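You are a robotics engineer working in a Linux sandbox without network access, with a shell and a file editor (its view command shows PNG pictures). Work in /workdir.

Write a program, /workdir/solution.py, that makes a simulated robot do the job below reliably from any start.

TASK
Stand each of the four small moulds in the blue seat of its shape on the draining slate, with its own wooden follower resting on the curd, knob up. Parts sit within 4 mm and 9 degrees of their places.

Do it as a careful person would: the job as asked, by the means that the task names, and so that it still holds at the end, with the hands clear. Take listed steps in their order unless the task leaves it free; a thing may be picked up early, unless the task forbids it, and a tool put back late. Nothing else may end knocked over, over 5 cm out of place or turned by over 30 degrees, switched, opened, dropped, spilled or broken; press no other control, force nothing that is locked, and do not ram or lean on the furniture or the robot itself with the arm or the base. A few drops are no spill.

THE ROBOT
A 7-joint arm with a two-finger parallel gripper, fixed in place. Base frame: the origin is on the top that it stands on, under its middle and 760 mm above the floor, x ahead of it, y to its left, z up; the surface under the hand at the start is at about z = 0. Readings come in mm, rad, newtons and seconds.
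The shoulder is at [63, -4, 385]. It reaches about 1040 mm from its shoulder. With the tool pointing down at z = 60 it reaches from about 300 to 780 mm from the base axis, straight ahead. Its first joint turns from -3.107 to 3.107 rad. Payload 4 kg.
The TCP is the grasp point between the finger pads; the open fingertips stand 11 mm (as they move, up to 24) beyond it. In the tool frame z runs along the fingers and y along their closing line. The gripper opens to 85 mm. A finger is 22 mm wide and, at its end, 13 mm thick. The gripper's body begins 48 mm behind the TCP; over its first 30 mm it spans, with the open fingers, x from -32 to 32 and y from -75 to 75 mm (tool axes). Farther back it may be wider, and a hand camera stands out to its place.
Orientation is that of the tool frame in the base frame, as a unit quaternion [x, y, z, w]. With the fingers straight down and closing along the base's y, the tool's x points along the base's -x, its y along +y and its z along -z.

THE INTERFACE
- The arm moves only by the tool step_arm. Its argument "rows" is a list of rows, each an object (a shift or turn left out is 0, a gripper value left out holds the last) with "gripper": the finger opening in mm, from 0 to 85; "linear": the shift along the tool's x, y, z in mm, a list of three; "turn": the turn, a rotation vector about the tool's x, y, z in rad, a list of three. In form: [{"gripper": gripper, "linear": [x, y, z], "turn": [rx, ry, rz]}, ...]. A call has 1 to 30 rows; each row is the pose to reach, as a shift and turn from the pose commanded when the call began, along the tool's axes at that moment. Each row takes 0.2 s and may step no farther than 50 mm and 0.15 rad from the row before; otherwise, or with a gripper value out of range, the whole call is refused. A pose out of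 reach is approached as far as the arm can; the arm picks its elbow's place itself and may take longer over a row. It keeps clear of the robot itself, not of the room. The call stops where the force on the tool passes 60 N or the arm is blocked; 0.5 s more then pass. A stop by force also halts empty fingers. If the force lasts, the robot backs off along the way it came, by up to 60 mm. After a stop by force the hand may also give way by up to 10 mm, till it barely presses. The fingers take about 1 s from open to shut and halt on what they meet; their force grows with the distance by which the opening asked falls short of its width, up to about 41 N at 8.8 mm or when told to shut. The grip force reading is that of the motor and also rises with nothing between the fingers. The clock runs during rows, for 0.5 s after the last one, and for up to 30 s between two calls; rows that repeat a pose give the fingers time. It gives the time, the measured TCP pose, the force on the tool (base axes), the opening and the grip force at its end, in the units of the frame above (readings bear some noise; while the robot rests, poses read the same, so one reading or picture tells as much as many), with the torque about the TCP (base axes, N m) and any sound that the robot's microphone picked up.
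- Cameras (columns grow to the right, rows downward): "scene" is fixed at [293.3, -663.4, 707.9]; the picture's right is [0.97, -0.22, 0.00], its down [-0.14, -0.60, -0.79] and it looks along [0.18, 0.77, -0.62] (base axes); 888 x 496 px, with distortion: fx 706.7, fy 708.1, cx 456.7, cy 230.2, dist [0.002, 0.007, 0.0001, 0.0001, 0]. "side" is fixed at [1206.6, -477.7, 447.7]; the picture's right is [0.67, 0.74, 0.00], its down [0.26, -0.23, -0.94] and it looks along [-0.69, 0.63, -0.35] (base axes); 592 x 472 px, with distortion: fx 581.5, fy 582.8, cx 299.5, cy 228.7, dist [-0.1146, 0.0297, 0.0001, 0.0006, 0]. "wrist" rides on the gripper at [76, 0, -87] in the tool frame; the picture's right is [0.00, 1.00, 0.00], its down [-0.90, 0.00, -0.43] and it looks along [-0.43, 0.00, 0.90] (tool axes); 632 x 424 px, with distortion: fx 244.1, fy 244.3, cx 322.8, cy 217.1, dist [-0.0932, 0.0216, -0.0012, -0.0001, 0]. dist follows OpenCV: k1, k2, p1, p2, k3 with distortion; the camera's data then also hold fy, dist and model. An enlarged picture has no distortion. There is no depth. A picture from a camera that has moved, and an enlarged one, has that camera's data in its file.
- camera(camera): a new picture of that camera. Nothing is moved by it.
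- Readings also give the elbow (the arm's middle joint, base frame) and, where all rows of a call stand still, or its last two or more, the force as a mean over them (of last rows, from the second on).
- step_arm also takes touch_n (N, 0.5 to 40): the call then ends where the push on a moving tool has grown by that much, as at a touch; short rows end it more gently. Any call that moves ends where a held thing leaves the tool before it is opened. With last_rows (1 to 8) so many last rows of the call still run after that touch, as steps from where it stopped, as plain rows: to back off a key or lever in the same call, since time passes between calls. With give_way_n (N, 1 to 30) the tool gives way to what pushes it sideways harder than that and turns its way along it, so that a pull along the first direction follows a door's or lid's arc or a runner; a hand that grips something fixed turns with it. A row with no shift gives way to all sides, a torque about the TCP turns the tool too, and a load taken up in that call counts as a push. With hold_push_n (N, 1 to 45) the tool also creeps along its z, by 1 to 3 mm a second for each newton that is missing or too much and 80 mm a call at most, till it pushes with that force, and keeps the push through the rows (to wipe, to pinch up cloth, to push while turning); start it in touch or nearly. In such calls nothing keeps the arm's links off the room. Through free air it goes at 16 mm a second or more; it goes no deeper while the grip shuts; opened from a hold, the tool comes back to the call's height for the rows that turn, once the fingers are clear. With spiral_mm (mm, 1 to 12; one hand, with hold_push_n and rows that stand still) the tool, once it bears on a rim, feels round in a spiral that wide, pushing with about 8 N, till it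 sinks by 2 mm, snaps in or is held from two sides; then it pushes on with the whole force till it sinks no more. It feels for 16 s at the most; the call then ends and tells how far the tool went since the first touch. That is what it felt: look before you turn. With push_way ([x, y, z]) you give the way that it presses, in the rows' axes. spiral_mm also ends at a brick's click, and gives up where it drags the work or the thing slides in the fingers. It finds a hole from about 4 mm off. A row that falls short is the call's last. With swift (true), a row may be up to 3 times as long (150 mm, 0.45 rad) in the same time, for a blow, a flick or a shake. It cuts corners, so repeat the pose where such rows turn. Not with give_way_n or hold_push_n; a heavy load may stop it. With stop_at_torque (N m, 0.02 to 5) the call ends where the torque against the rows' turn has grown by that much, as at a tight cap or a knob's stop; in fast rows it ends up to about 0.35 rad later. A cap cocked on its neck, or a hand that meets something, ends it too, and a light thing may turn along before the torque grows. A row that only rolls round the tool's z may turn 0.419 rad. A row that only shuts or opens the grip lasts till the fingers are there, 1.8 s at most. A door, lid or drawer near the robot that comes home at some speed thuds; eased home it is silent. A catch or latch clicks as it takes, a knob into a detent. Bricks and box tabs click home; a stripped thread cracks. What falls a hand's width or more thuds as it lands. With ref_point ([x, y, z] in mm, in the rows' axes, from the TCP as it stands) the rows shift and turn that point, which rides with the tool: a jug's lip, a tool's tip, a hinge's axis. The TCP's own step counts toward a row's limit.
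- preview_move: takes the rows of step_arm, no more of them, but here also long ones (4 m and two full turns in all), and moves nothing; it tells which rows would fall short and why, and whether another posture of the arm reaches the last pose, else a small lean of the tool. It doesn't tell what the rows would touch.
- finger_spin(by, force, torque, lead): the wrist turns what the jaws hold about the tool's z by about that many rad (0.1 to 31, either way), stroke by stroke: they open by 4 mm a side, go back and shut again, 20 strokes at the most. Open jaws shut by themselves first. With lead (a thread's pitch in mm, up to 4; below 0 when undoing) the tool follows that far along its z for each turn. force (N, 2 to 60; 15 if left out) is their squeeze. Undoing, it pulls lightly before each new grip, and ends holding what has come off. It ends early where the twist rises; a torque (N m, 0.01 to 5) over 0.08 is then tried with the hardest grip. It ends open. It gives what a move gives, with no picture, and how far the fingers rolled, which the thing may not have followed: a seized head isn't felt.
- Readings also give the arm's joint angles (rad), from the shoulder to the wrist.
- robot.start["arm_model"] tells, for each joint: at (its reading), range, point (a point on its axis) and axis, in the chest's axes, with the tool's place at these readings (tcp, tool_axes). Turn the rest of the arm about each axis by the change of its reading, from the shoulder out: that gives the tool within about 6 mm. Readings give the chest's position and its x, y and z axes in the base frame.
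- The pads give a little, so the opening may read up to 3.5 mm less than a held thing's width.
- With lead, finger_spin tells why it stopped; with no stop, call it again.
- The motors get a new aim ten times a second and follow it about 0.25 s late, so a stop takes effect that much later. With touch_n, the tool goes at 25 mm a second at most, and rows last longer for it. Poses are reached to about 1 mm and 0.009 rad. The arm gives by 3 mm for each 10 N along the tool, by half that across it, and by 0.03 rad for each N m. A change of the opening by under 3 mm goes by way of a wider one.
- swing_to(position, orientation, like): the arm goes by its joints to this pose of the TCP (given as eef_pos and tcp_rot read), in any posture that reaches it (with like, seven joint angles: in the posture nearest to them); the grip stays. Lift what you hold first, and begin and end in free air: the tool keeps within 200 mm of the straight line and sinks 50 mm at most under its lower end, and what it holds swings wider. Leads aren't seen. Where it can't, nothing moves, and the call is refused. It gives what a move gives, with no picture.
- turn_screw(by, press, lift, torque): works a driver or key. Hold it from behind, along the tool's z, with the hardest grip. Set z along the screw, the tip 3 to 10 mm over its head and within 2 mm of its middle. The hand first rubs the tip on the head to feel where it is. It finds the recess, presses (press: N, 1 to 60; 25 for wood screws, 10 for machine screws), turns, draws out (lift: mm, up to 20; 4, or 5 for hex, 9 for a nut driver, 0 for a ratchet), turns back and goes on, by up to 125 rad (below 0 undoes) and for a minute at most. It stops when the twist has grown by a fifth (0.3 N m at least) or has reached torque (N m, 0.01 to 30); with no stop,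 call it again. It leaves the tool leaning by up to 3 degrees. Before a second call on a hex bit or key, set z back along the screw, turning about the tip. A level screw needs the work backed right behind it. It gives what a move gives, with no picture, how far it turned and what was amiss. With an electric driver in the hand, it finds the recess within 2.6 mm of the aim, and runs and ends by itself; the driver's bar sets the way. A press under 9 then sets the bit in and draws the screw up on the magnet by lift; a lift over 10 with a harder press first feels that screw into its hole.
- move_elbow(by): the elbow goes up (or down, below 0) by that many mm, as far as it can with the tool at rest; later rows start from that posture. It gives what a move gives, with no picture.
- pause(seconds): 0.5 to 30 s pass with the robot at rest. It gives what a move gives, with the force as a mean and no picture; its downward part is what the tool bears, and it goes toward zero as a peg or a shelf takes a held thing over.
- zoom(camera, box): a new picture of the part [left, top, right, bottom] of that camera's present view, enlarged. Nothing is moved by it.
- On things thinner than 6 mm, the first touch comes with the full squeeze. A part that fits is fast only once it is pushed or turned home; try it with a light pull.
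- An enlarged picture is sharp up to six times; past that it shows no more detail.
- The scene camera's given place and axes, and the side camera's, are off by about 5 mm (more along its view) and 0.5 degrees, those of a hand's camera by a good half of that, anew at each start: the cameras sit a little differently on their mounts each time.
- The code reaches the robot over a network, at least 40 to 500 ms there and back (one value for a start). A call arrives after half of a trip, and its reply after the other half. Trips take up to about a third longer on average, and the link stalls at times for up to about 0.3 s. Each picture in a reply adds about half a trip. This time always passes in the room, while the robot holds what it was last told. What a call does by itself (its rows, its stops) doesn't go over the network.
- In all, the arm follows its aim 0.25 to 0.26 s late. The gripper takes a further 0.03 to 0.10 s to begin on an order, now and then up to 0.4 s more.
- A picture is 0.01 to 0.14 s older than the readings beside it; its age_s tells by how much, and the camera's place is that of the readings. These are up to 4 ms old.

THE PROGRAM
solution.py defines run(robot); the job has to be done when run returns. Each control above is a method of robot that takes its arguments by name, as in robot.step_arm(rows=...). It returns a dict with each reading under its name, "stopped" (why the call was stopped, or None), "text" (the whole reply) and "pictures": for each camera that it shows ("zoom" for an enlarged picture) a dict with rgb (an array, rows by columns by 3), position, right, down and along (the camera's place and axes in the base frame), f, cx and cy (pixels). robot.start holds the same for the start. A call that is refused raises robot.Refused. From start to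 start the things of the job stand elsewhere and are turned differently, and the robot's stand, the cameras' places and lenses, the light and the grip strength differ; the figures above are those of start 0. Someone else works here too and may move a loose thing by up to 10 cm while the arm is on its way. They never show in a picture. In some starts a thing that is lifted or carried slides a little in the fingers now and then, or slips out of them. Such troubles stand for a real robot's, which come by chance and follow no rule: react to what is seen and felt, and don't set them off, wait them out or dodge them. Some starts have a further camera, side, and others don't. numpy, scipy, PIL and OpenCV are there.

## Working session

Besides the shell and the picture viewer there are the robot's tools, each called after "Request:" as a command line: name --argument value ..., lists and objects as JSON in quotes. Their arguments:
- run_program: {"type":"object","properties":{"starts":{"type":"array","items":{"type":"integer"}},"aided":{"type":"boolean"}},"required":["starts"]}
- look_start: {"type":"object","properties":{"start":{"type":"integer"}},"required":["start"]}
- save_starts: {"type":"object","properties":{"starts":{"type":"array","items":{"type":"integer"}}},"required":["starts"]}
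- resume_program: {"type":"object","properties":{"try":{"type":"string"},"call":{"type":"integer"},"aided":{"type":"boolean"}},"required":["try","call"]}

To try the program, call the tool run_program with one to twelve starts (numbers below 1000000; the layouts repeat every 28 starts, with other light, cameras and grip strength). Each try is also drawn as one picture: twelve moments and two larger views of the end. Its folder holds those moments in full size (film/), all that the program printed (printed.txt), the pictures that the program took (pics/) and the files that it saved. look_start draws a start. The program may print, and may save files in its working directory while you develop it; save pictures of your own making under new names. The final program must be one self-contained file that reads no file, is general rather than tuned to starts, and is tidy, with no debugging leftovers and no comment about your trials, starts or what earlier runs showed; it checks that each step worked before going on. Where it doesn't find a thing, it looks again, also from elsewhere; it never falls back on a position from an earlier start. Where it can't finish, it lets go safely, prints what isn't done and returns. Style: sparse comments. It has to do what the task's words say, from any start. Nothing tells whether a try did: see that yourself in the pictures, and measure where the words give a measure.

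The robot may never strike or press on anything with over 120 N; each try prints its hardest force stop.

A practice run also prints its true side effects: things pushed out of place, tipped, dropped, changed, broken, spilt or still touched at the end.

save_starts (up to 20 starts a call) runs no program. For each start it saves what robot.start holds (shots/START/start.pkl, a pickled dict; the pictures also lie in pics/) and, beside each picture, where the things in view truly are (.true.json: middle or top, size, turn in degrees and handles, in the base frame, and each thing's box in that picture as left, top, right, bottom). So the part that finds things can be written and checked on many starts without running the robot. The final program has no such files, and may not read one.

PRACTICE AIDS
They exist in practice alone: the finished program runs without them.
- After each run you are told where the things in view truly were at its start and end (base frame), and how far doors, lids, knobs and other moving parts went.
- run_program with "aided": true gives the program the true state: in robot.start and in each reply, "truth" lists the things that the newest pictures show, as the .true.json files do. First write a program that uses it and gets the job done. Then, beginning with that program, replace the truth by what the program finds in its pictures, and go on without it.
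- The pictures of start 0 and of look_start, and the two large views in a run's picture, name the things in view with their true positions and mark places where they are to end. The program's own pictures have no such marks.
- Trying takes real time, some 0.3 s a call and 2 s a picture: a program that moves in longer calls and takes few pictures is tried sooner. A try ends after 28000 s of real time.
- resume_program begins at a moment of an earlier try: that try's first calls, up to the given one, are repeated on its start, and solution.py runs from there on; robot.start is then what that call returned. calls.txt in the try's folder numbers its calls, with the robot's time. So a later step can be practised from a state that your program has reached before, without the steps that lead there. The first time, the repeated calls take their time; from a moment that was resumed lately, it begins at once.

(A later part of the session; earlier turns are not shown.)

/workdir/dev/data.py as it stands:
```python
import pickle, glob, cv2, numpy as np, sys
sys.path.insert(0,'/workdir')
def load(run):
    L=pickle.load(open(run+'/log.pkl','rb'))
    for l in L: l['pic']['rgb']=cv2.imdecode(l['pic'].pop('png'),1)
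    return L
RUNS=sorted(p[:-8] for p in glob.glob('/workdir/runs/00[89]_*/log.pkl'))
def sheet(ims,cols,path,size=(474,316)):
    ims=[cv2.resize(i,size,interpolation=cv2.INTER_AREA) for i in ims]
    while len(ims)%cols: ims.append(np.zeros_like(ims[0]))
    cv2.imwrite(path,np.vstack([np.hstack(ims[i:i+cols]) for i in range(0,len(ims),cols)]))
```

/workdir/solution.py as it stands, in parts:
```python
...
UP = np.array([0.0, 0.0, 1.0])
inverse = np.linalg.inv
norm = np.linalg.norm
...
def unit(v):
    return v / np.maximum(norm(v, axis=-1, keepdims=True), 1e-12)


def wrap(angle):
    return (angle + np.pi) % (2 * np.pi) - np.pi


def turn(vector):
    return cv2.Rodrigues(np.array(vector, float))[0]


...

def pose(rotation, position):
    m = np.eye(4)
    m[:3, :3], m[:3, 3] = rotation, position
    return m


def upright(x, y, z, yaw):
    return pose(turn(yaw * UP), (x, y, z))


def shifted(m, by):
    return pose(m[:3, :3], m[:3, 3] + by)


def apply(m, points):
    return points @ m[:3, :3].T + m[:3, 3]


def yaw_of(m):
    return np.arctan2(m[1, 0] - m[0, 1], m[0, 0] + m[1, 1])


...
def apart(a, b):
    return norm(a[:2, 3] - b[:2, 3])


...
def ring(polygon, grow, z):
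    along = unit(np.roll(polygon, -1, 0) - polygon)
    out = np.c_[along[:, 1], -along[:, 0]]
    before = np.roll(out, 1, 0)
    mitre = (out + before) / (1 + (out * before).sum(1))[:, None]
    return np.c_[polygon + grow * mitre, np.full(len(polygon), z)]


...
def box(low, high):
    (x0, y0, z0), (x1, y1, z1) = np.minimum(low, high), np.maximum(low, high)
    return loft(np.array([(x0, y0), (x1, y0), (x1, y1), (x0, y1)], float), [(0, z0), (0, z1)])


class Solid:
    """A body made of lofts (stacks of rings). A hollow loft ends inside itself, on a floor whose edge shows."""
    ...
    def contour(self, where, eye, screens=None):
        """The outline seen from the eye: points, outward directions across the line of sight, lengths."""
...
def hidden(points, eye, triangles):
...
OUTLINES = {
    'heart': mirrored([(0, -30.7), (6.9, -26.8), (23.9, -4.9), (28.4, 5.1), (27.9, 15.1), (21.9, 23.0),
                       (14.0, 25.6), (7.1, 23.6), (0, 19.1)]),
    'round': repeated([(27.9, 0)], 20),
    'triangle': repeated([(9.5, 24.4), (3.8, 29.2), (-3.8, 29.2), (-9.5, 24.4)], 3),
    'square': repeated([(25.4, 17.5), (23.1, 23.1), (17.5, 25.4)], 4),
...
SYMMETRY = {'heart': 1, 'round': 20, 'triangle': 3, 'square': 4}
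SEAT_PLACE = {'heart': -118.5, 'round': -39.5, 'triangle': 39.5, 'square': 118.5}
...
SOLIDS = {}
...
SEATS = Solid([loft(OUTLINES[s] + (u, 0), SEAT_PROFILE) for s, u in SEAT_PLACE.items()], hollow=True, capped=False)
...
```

View /workdir/dev/a.jpg

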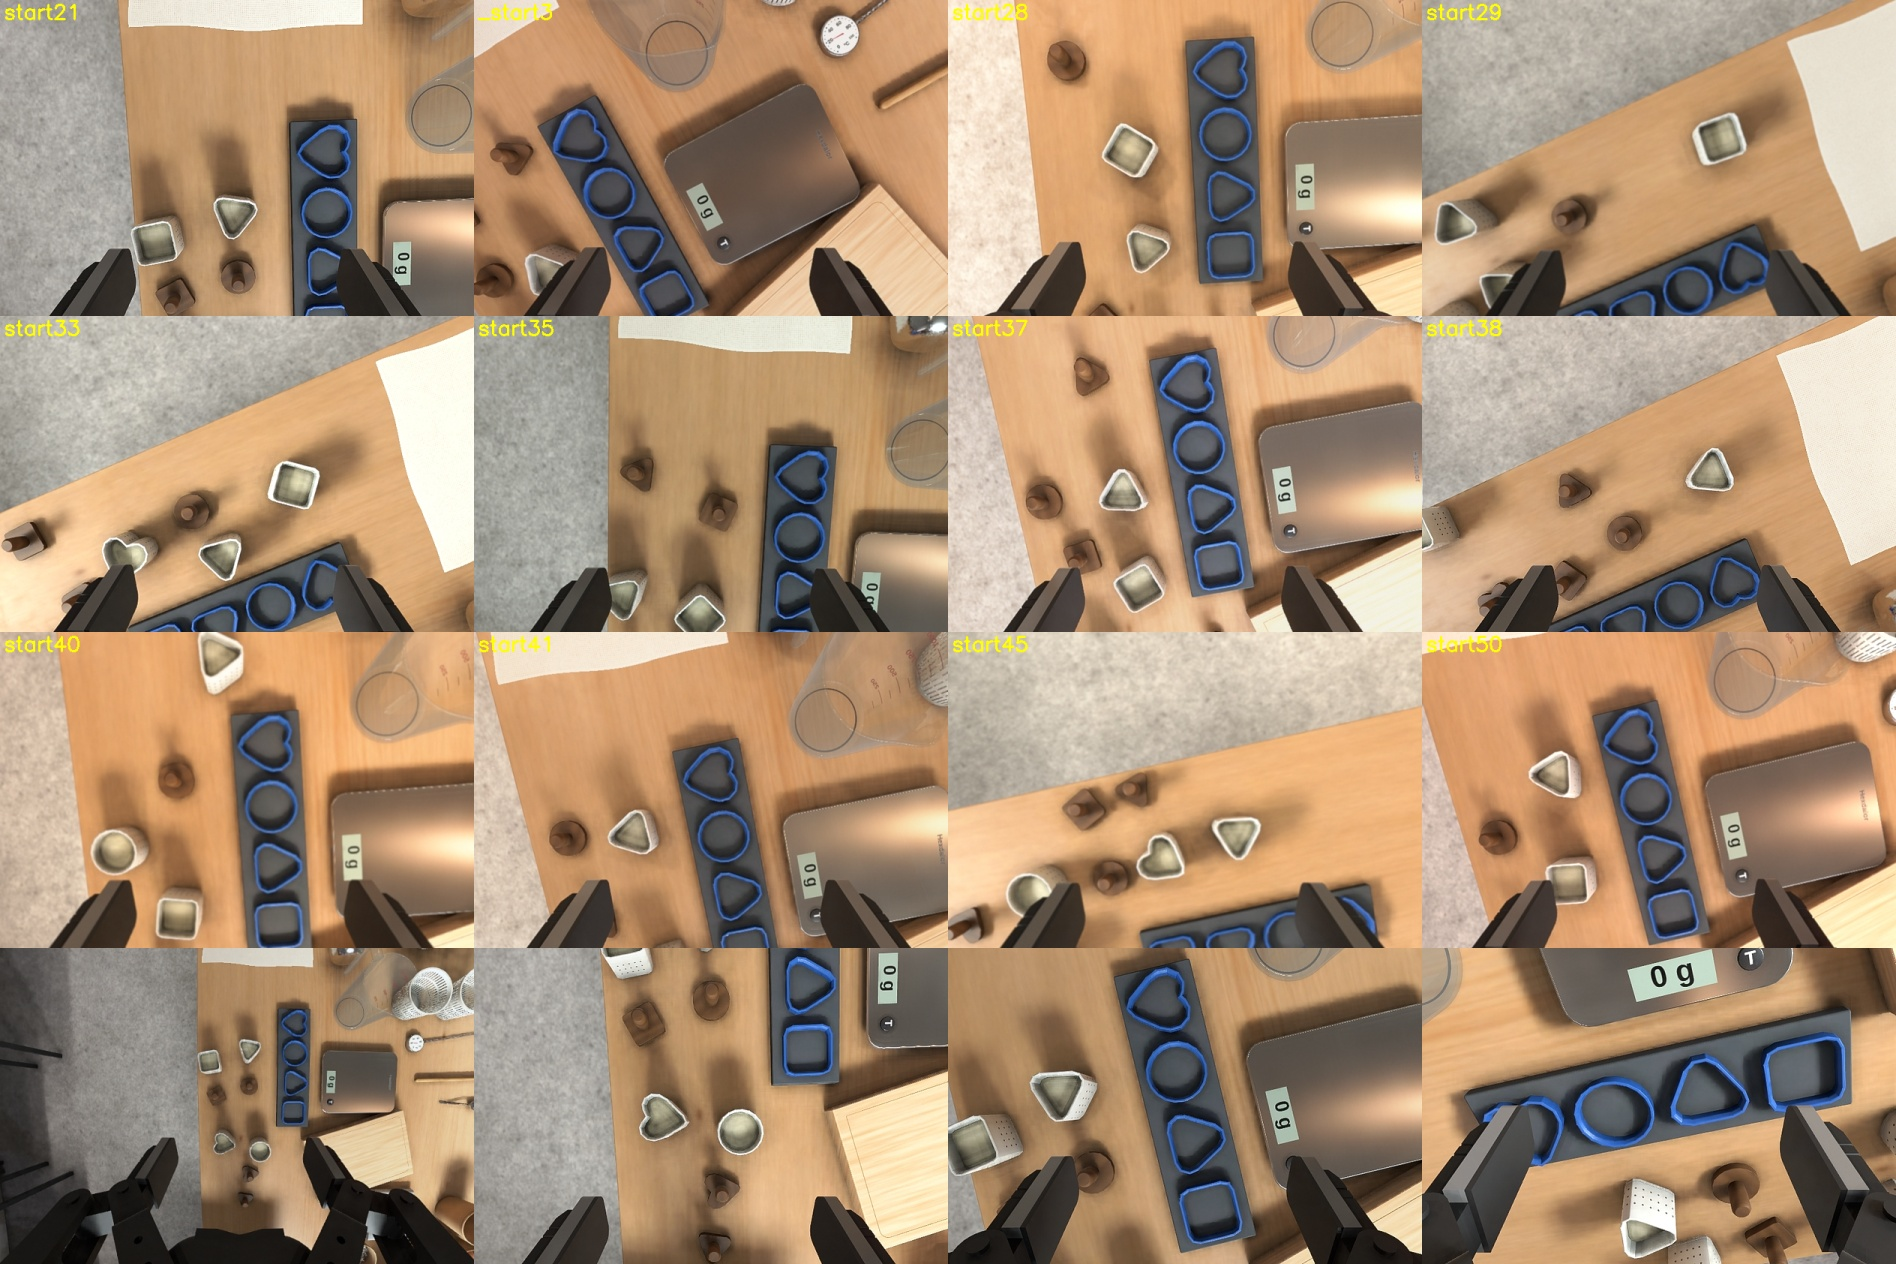

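```bash
cd /workdir; cat > src/2_vision.py <<'E'
# Vision

def fingertip(opening):
    """How far the fingertips stand beyond the TCP."""
    return np.sqrt(57.15 ** 2 - (opening / 2 - 5.5) ** 2) - 33.0


def hand_boxes(opening):
    half, tip = opening / 2, fingertip(opening)
    boxes = [((-32, -75, -80), (32, 75, -48))]
    for side in (-1, 1):
        boxes += [((-11.5, side * half, tip - 38), (11.5, side * (half + 14), tip)),
                  ((-18, side * (half + 1), tip - 75), (18, side * (half + 33), tip - 38))]
    return boxes


def hand_triangles(tool, opening):
    return apply(tool, Solid([box(*b) for b in hand_boxes(opening)], spacing=100).triangles)


def blur(image, sigma):
    return cv2.GaussianBlur(image, (0, 0), sigma)


class View:
    """A picture in log colours, with its camera and with what is known to stand in front of the scene."""

    def __init__(self, picture, mount_error=np.zeros(6), screens=np.zeros((0, 3, 3))):
        self.picture, self.screens = picture, screens
        self.image = np.log(picture['rgb'].astype(np.float32) + 20)
        self.focal = np.array([picture['f'], picture.get('fy', picture['f'])])
        self.centre = np.array([picture['cx'], picture['cy']])
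        self.dist = np.array(picture.get('dist', np.zeros(5)), float)
        self.remount(mount_error)

    def remount(self, error):
        axes = np.array([self.picture[k] for k in ('right', 'down', 'along')], float).T
        self.eye, self.axes = self.picture['position'] + axes @ error[:3], axes @ turn(error[3:])

    def project(self, points):
        local = (points - self.eye) @ self.axes
        x, y = (np.clip(local[..., k] / np.maximum(local[..., 2], 1e-3), -3, 3) for k in (0, 1))
        k1, k2, p1, p2, k3 = self.dist
        r = x * x + y * y
        gain = 1 + r * (k1 + r * (k2 + r * k3))
        bent = [x * gain + 2 * p1 * x * y + p2 * (r + 2 * x * x), y * gain + p1 * (r + 2 * y * y) + 2 * p2 * x * y]
        return np.stack(bent, -1) * self.focal + self.centre

    def frames(self, points, margin=2):
        pixel = self.project(points)
        return ((pixel > margin) & (pixel < np.array(self.image.shape[1::-1]) - 1 - margin)).all(-1)

    def shows(self, points):
        return self.frames(points) & ~hidden(points, self.eye, self.screens)

    def sample(self, points):
        pixel = self.project(points).astype(np.float32)
        return cv2.remap(self.image, pixel[..., 0], pixel[..., 1], cv2.INTER_LINEAR, borderMode=cv2.BORDER_REPLICATE)

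    def grain(self, point):
        """Millimetres to a pixel at the point."""
        return (point - self.eye) @ self.axes[:, 2] / self.focal[0]

    def plan(self, z, step):
        """The plane at this height, as far as the arm reaches and the picture shows: points, colours, what is seen."""
        span = np.arange(-1.3, 1.3, step / (self.eye[2] - z)) * (self.eye[2] - z)
        points = np.stack(np.broadcast_arrays(self.eye[0] + span, self.eye[1] + span[:, None], z), -1)
        seen = self.frames(points) & (norm(points[..., :2], axis=-1) < 1100)
        seen[seen] = self.shows(points[seen])
        x, y, w, h = cv2.boundingRect(seen.astype(np.uint8))
        crop = np.s_[y:y + max(h, 2), x:x + max(w, 2)]
        return points[crop], self.sample(points[crop]), seen[crop]


class Patch:
    """The directions of the sharp edges round a point, for sliding outlines over."""

    def __init__(self, view, centre, radius, step, slack):
        self.view, self.centre, self.step = view, centre, max(step, 0.7 * view.grain(centre))
        self.ahead = unit(centre - view.eye)
        right = unit(np.cross(view.axes[:, 1], self.ahead))
        self.axes = np.array([right, np.cross(self.ahead, right)])
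        self.half = int(radius / self.step)
        span = np.arange(-self.half, self.half + 1) * self.step
        grid = centre + span[:, None] * self.axes[0] + span[:, None, None] * self.axes[1]
        colours = view.sample(grid)
        sharp = blur(colours, 0.8) - 0.6 * blur(colours, 2.5)
        slope = np.gradient(sharp, axis=1) + 1j * np.gradient(sharp, axis=0)
        doubled = (slope * slope).sum(2)
        size = np.abs(doubled)
        field = doubled / (size + max(4 * np.median(size), 0.008 ** 2)) * view.frames(grid)
        self.field = blur(np.dstack([field.real, field.imag]).astype(np.float32), max(slack / self.step, 0.3))

    def match(self, solid, where, reach=0.0, level=True):
        """The best score (1 for sharp edges all round) of the body within reach of this pose, and its pose there."""
        eye = self.view.eye
        points, across, lengths = solid.contour(where, eye)
        rays = (points - eye) * (norm(self.centre - eye) / ((points - eye) @ self.ahead))[:, None]
        n = int(reach / self.step)
        cells = np.round(rays @ self.axes.T / self.step).astype(int) + self.half - n
        keep = ((cells >= 0) & (cells <= 2 * (self.half - n))).all(1) & self.view.shows(points)
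        if not keep.any():
            return 0.0, where
        doubled = unit(across[keep] @ self.axes.T) @ (1, 1j)
        doubled = doubled * doubled * lengths[keep] / max(lengths[keep].sum(), 0.7 * lengths.sum())
        windows = np.lib.stride_tricks.sliding_window_view(self.field, (2 * n + 1, 2 * n + 1), axis=(0, 1))
        scores = np.tensordot(np.c_[doubled.real, doubled.imag].astype(np.float32),
                              windows[cells[keep, 1], cells[keep, 0]], 2)
        row, column = np.unravel_index(scores.argmax(), scores.shape)
        shift = (np.array([column, row]) - n) * self.step @ self.axes
        if level:
            shift = shift - self.ahead * shift[2] / self.ahead[2]
        return float(scores.max()), shifted(where, shift)


def edge_offsets(view, solid, where, reach):
    """For points of the outline: how far outward the picture's edge lies, and how much that is to be trusted."""
    points, across, lengths = solid.contour(where, view.eye, view.screens)
    keep = view.frames(points, 4)
    points, across, lengths = points[keep], across[keep], lengths[keep]
    if len(points) < 10:
        return points, across, np.zeros(len(points)), np.zeros(len(points))
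    fine = max(0.2, 0.7 * view.grain(points.mean(0)), reach / 12)
    reach, step = max(reach, 2.5 * fine), 0.7 * fine
    count = int(reach / step) + 10
    s = np.arange(-count, count + 1) * step
    along = unit(np.cross(across, points - view.eye))[:, None]
    lines = points[:, None] + s[:, None] * across[:, None]
    profile = sum(view.sample(lines + k * along) for k in (-0.7, 0, 0.7)) / 3
    narrow, wide = (cv2.GaussianBlur(profile, (0, 1), k * fine / step, sigmaY=0.01) for k in (1, 4))
    strength = norm(np.gradient(narrow - 0.7 * wide, axis=1), axis=2)
    peak = (strength >= np.roll(strength, 1, 1)) & (strength > np.roll(strength, -1, 1)) & (np.abs(s) <= reach)
    best = np.argmax(peak * strength * np.exp(-(s / reach) ** 2), 1).clip(1, len(s) - 2)
    rows = np.arange(len(points))
    a, b, c = (strength[rows, best + k] for k in (-1, 0, 1))
    offsets = s[best] + step * np.clip(0.5 * (a - c) / np.minimum(a - 2 * b + c, -1e-9), -1, 1)
    trust = lengths * peak[rows, best] * b / (b + 0.5 * np.median(b) + 1e-6) / (1 + (offsets / (0.35 * reach)) ** 2)
    return points, across, offsets, trust


STANDING = (10, 10, 0.05, 0.02, 0.02, 10)
LOOSE = (10, 10, 10, 10, 10, 10)


def refine(solid, where, views, spread=STANDING, reaches=(3, 2, 1.4, 1, 0.8), axes=np.eye(3)):
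    """Fits the pose to the edges. The spread says how far it may stray, in mm and degrees about the axes."""
    stiffness = np.diag(1 / (np.array(spread) * np.repeat([1, np.pi / 180], 3)) ** 2)
    strayed = np.zeros(6)
    for reach in reaches:
        pivot = apply(where, solid.middle)
        normal, pull = stiffness.copy(), -stiffness @ strayed
        for view in views:
            points, across, offsets, trust = edge_offsets(view, solid, where, reach)
            jacobian = np.c_[across @ axes, np.cross(points - pivot, across) @ axes]
            normal += jacobian.T @ (jacobian * trust[:, None])
            pull += jacobian.T @ (trust * offsets)
        step = np.linalg.solve(normal, pull)
        strayed += step
        rotation = turn(axes @ step[3:])
        where = pose(rotation, pivot + axes @ step[:3] - rotation @ pivot) @ where
    return where


def agreement(view, solid, where):
    radius = norm(solid.vertices - solid.middle, axis=1).max() + 4
    return Patch(view, apply(where, solid.middle), radius, 0.5, 0.5).match(solid, where)[0]


def calibrate(views, slate):
    """The slate's pose and the hand camera's mounting error, from views of the seats from several sides."""
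    spread = np.array([30, 30, 1.5, 0.002, 0.002, 0.2, 4, 4, 4, 0.008, 0.008, 0.008])
    stiffness, state = np.diag(1 / spread ** 2), np.zeros(12)
    where = slate
    for reach in (3, 2.5, 2, 1.5, 1.2, 1, 1):
        normal, pull = stiffness.copy(), -stiffness @ state
        for view in views:
            # Each view is fitted by itself first, so that the mounting error cannot pair wrong edges.
            score, own = Patch(view, apply(where, SEATS.middle), 170, 0.8, 1.0).match(SEATS, where, 4 * reach)
            own = refine(SEATS, own, [view], (10, 10, 5, 0.5, 0.5, 2), (2.5, 1.5, 1))
            points, across, offsets, trust = edge_offsets(view, SEATS, own, 1.0)
            offsets = offsets + ((points - apply(where @ inverse(own), points)) * across).sum(1)
            jacobian = np.c_[across, np.cross(points - where[:3, 3], across),
                             -across @ view.axes, -np.cross(points - view.eye, across) @ view.axes]
            normal += jacobian.T @ (jacobian * trust[:, None])
            pull += jacobian.T @ (trust * offsets)
        state += np.linalg.solve(normal, pull)
        where = pose(turn(state[3:6]) @ slate[:3, :3], slate[:3, 3] + state[:3])
        for view in views:
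            view.remount(state[6:])
        if reach <= 2:
            break
    return where, state[6:]


def find_slate(view):
    """The likeliest pose of the row of blue seats, and the share of it that shows."""
    step, half = 2.5, 66
    points, colours, seen = view.plan(20.0, step)
    blue = np.clip((colours[..., 2] - colours[..., 0] - 0.3) / 0.3, 0, 1) * seen
    if blue.sum() < 50:
        return 0.0, None
    x, y, w, h = cv2.boundingRect((blue > 0.5).astype(np.uint8))
    blue = blur(np.pad(blue[y:y + h, x:x + w], half + 20).astype(np.float32), 1.0)
    rings = [ring(OUTLINES[shape] + (u, 0), 3.3, 0) for shape, u in SEAT_PLACE.items()]
    best = 0.0, None
    for yaw in np.radians(np.arange(0, 360, 3)):
        drawing = np.zeros((2 * half + 1, 2 * half + 1), np.float32)
        corners = [np.round(16 * (apply(upright(0, 0, 0, yaw), r)[:, :2] / step + half)).astype(np.int32) for r in rings]
        drawing = blur(cv2.polylines(drawing, corners, True, 1.0, 2, shift=4), 1.0)
        kernel = drawing - blur(drawing, 5.0)
        _, score, _, (column, row) = cv2.minMaxLoc(cv2.matchTemplate(blue, kernel / (kernel * drawing).sum(), cv2.TM_CCORR))
        if score > best[0]:
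            best = score, upright(*(points[0, 0, :2] + step * np.array([x + column - 20, y + row - 20])), 0, yaw)
    return best


def blobs(view, kind, count=10):
    """Places where the colours hint at a pale mould or at a dark follower."""
    step = 3.0
    points, colours, seen = view.plan(32.0 if kind == 'mould' else 15.0, step)
    paleness, light = colours[..., 2] - colours[..., 0], colours.mean(2)
    if kind == 'mould':
        hint, usable = np.minimum(paleness, 0) + 0.4 * light, seen & (paleness < 0.25)
    else:
        hint, usable = -light, seen & (paleness < -0.12)
    weight = usable.astype(np.float32)
    near, far = (blur(hint * weight, s / step) / (blur(weight, s / step) + 1e-4) for s in (12, 35))
    contrast = (near - far) * blur(weight, 10 / step) ** 2 * seen
    peaks = (contrast == maximum_filter(contrast, 9)) & (contrast > 0.04)
    return points[peaks][np.argsort(-contrast[peaks])[:count]]


def identify(view, names, place, reach):
    """The best upright fits of the named parts near the place, as (score, name, pose), best first."""
    patch = Patch(view, place + 22 * UP, reach + 48, 1.0, 1.0)
    fits = []
    for name in names:
        solid, turns = SOLIDS[name], SYMMETRY[name[0]]
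        yaws = np.linspace(0, 2 * np.pi / turns, max(1, 36 // turns), endpoint=False)
        tries = sorted((patch.match(solid, upright(*place, yaw), reach) for yaw in yaws), key=lambda t: -t[0])
        fits += [(score, name, where) for score, where in tries[:2]]
    best = max(score for score, _, _ in fits)
    fits = [(name, refine(SOLIDS[name], where, [view])) for score, name, where in fits if score > max(0.65 * best, 0.1)]
    return sorted(((agreement(view, SOLIDS[name], where), name, where) for name, where in fits), key=lambda f: -f[0])


E
cat > dev/build.sh <<'E'
cd /workdir; cat src/[0-9]*.py > solution.py
E
sh dev/build.sh; cat > dev/t_slate.py <<'E'
from data import *
from solution import *
import time
cal={}
for r in RUNS:
    L=load(r); t=L[-1]['T']['draining slate']; tru=upright(*t['centre'][:2],0,np.radians(t['yaw']))
    err=lambda w: 'none' if w is None else '%.1f/%.1f'%(apart(w,tru),np.degrees(wrap(yaw_of(w)-yaw_of(tru))))
    out=[]; t0=time.time()
    for l in L[:4]:
        s,w=find_slate(View(l['pic'],screens=hand_triangles(l['tool'],l['w']))); out.append('%.2f %s'%(s,err(w)))
    t1=time.time()
    V=[View(l['pic'],screens=hand_triangles(l['tool'],l['w'])) for l in L if l['tag']=='slate']
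    w=refine(SEATS,w,V[:1])
    w,m=calibrate(V,w); cal[r]=(w,m)
    print(r[-7:],out,'|',err(w),'z%.2f'%w[2,3],m[:3].round(1),np.degrees(m[3:]).round(2),[round(agreement(v,SEATS,w),2) for v in V],'%.1f %.1f'%(t1-t0,time.time()-t1))
pickle.dump(cal,open('/workdir/dev/cal.pkl','wb'))
E
cd dev; python3 t_slate.py
```

```text
start21 ['0.64 7.4/0.0', '1.02 4.5/0.0', '1.04 5.1/0.0', '0.89 3.3/0.0'] | 0.8/-0.3 z-0.36 [0.4 0.4 1.5] [-0.23  0.25  0.31] [0.92, 0.92, 0.91, 0.89] 4.3 4.0
_start3 ['0.99 4.4/0.0', '0.50 13.8/0.0', '0.00 none', '0.87 1.7/0.0'] | 1.9/0.2 z0.32 [-0.4  0.5 -0.9] [-0.02  0.56 -0.37] [0.93, 0.92, 0.92, 0.91] 3.0 3.8
start28 ['0.86 8.8/0.0', '0.84 1.7/0.0', '0.86 3.3/0.0', '0.77 1.6/0.0'] | 1.3/-0.5 z0.70 [0.1 3.5 1. ] [0.07 0.19 0.45] [0.94, 0.93, 0.93, 0.92] 4.1 3.7
start29 ['1.08 3.7/0.0', '0.84 3.4/0.0', '0.09 955.9/78.0', '0.91 2.3/0.0'] | 1.3/-0.1 z1.17 [-2.9 -1.1 -0.3] [-0.36  0.14  0.17] [0.95, 0.94, 0.94, 0.92] 4.4 3.9
start33 ['1.06 2.2/0.0', '0.82 2.2/0.0', '0.10 963.2/-147.0', '0.84 0.4/0.0'] | 1.5/-0.1 z1.13 [ 1.6  0.5 -4.3] [ 0.14 -0.38  0.14] [0.92, 0.92, 0.91, 0.9] 4.2 3.4
start35 ['0.98 3.3/0.0', '1.01 0.2/0.0', '0.79 2.5/0.0', '0.92 0.6/0.0'] | 0.4/-0.1 z0.48 [ 0.5 -1.2 -1. ] [-0.16 -0.04 -0.13] [0.93, 0.92, 0.92, 0.9] 3.8 3.7
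start37 ['0.81 10.1/0.0', '0.98 5.2/0.0', '1.03 2.2/0.0', '0.82 2.9/0.0'] | 0.1/-0.1 z0.14 [ 1.3 -0.4 -2.3] [-0.01  0.16  0.45] [0.93, 0.92, 0.92, 0.91] 3.8 3.4
start38 ['1.01 7.4/0.0', '0.85 4.9/0.0', '0.13 843.8/-90.0', '0.81 3.2/0.0'] | 0.0/-0.1 z1.01 [-0.1  0.2 -1.3] [-0.41  0.38  0.23] [0.93, 0.93, 0.92, 0.9] 3.6 3.2
start40 ['0.85 1.9/0.0', '0.74 0.8/0.0', '0.71 1.6/0.0', '0.76 1.4/0.0'] | 1.8/-0.1 z1.02 [-1.   1.5  3. ] [0.11 0.04 0.25] [0.94, 0.94, 0.94, 0.92] 3.7 3.3
start41 ['0.54 2.8/0.0', '0.85 2.2/0.0', '0.83 3.7/0.0', '0.79 2.1/0.0'] | 1.3/-0.2 z-0.44 [-1.6  1.3  5. ] [-0.02  0.02  0.1 ] [0.93, 0.93, 0.93, 0.91] 3.5 3.7
start45 ['1.00 1.5/0.0', '0.80 2.9/0.0', '0.11 1066.5/-93.0', '0.85 2.1/0.0'] | 1.5/-0.2 z0.35 [-2.5  0.5  6.3] [-0.02  0.24  0.34] [0.95, 0.94, 0.95, 0.92] 3.7 3.1
start50 ['0.68 15.0/0.0', '0.86 6.3/0.0', '0.93 1.7/0.0', '0.79 2.5/0.0'] | 1.9/0.2 z-0.22 [ 2.5  0.2 -2.8] [-0.07  0.21  0.07] [0.93, 0.93, 0.93, 0.91] 3.3 3.4
```

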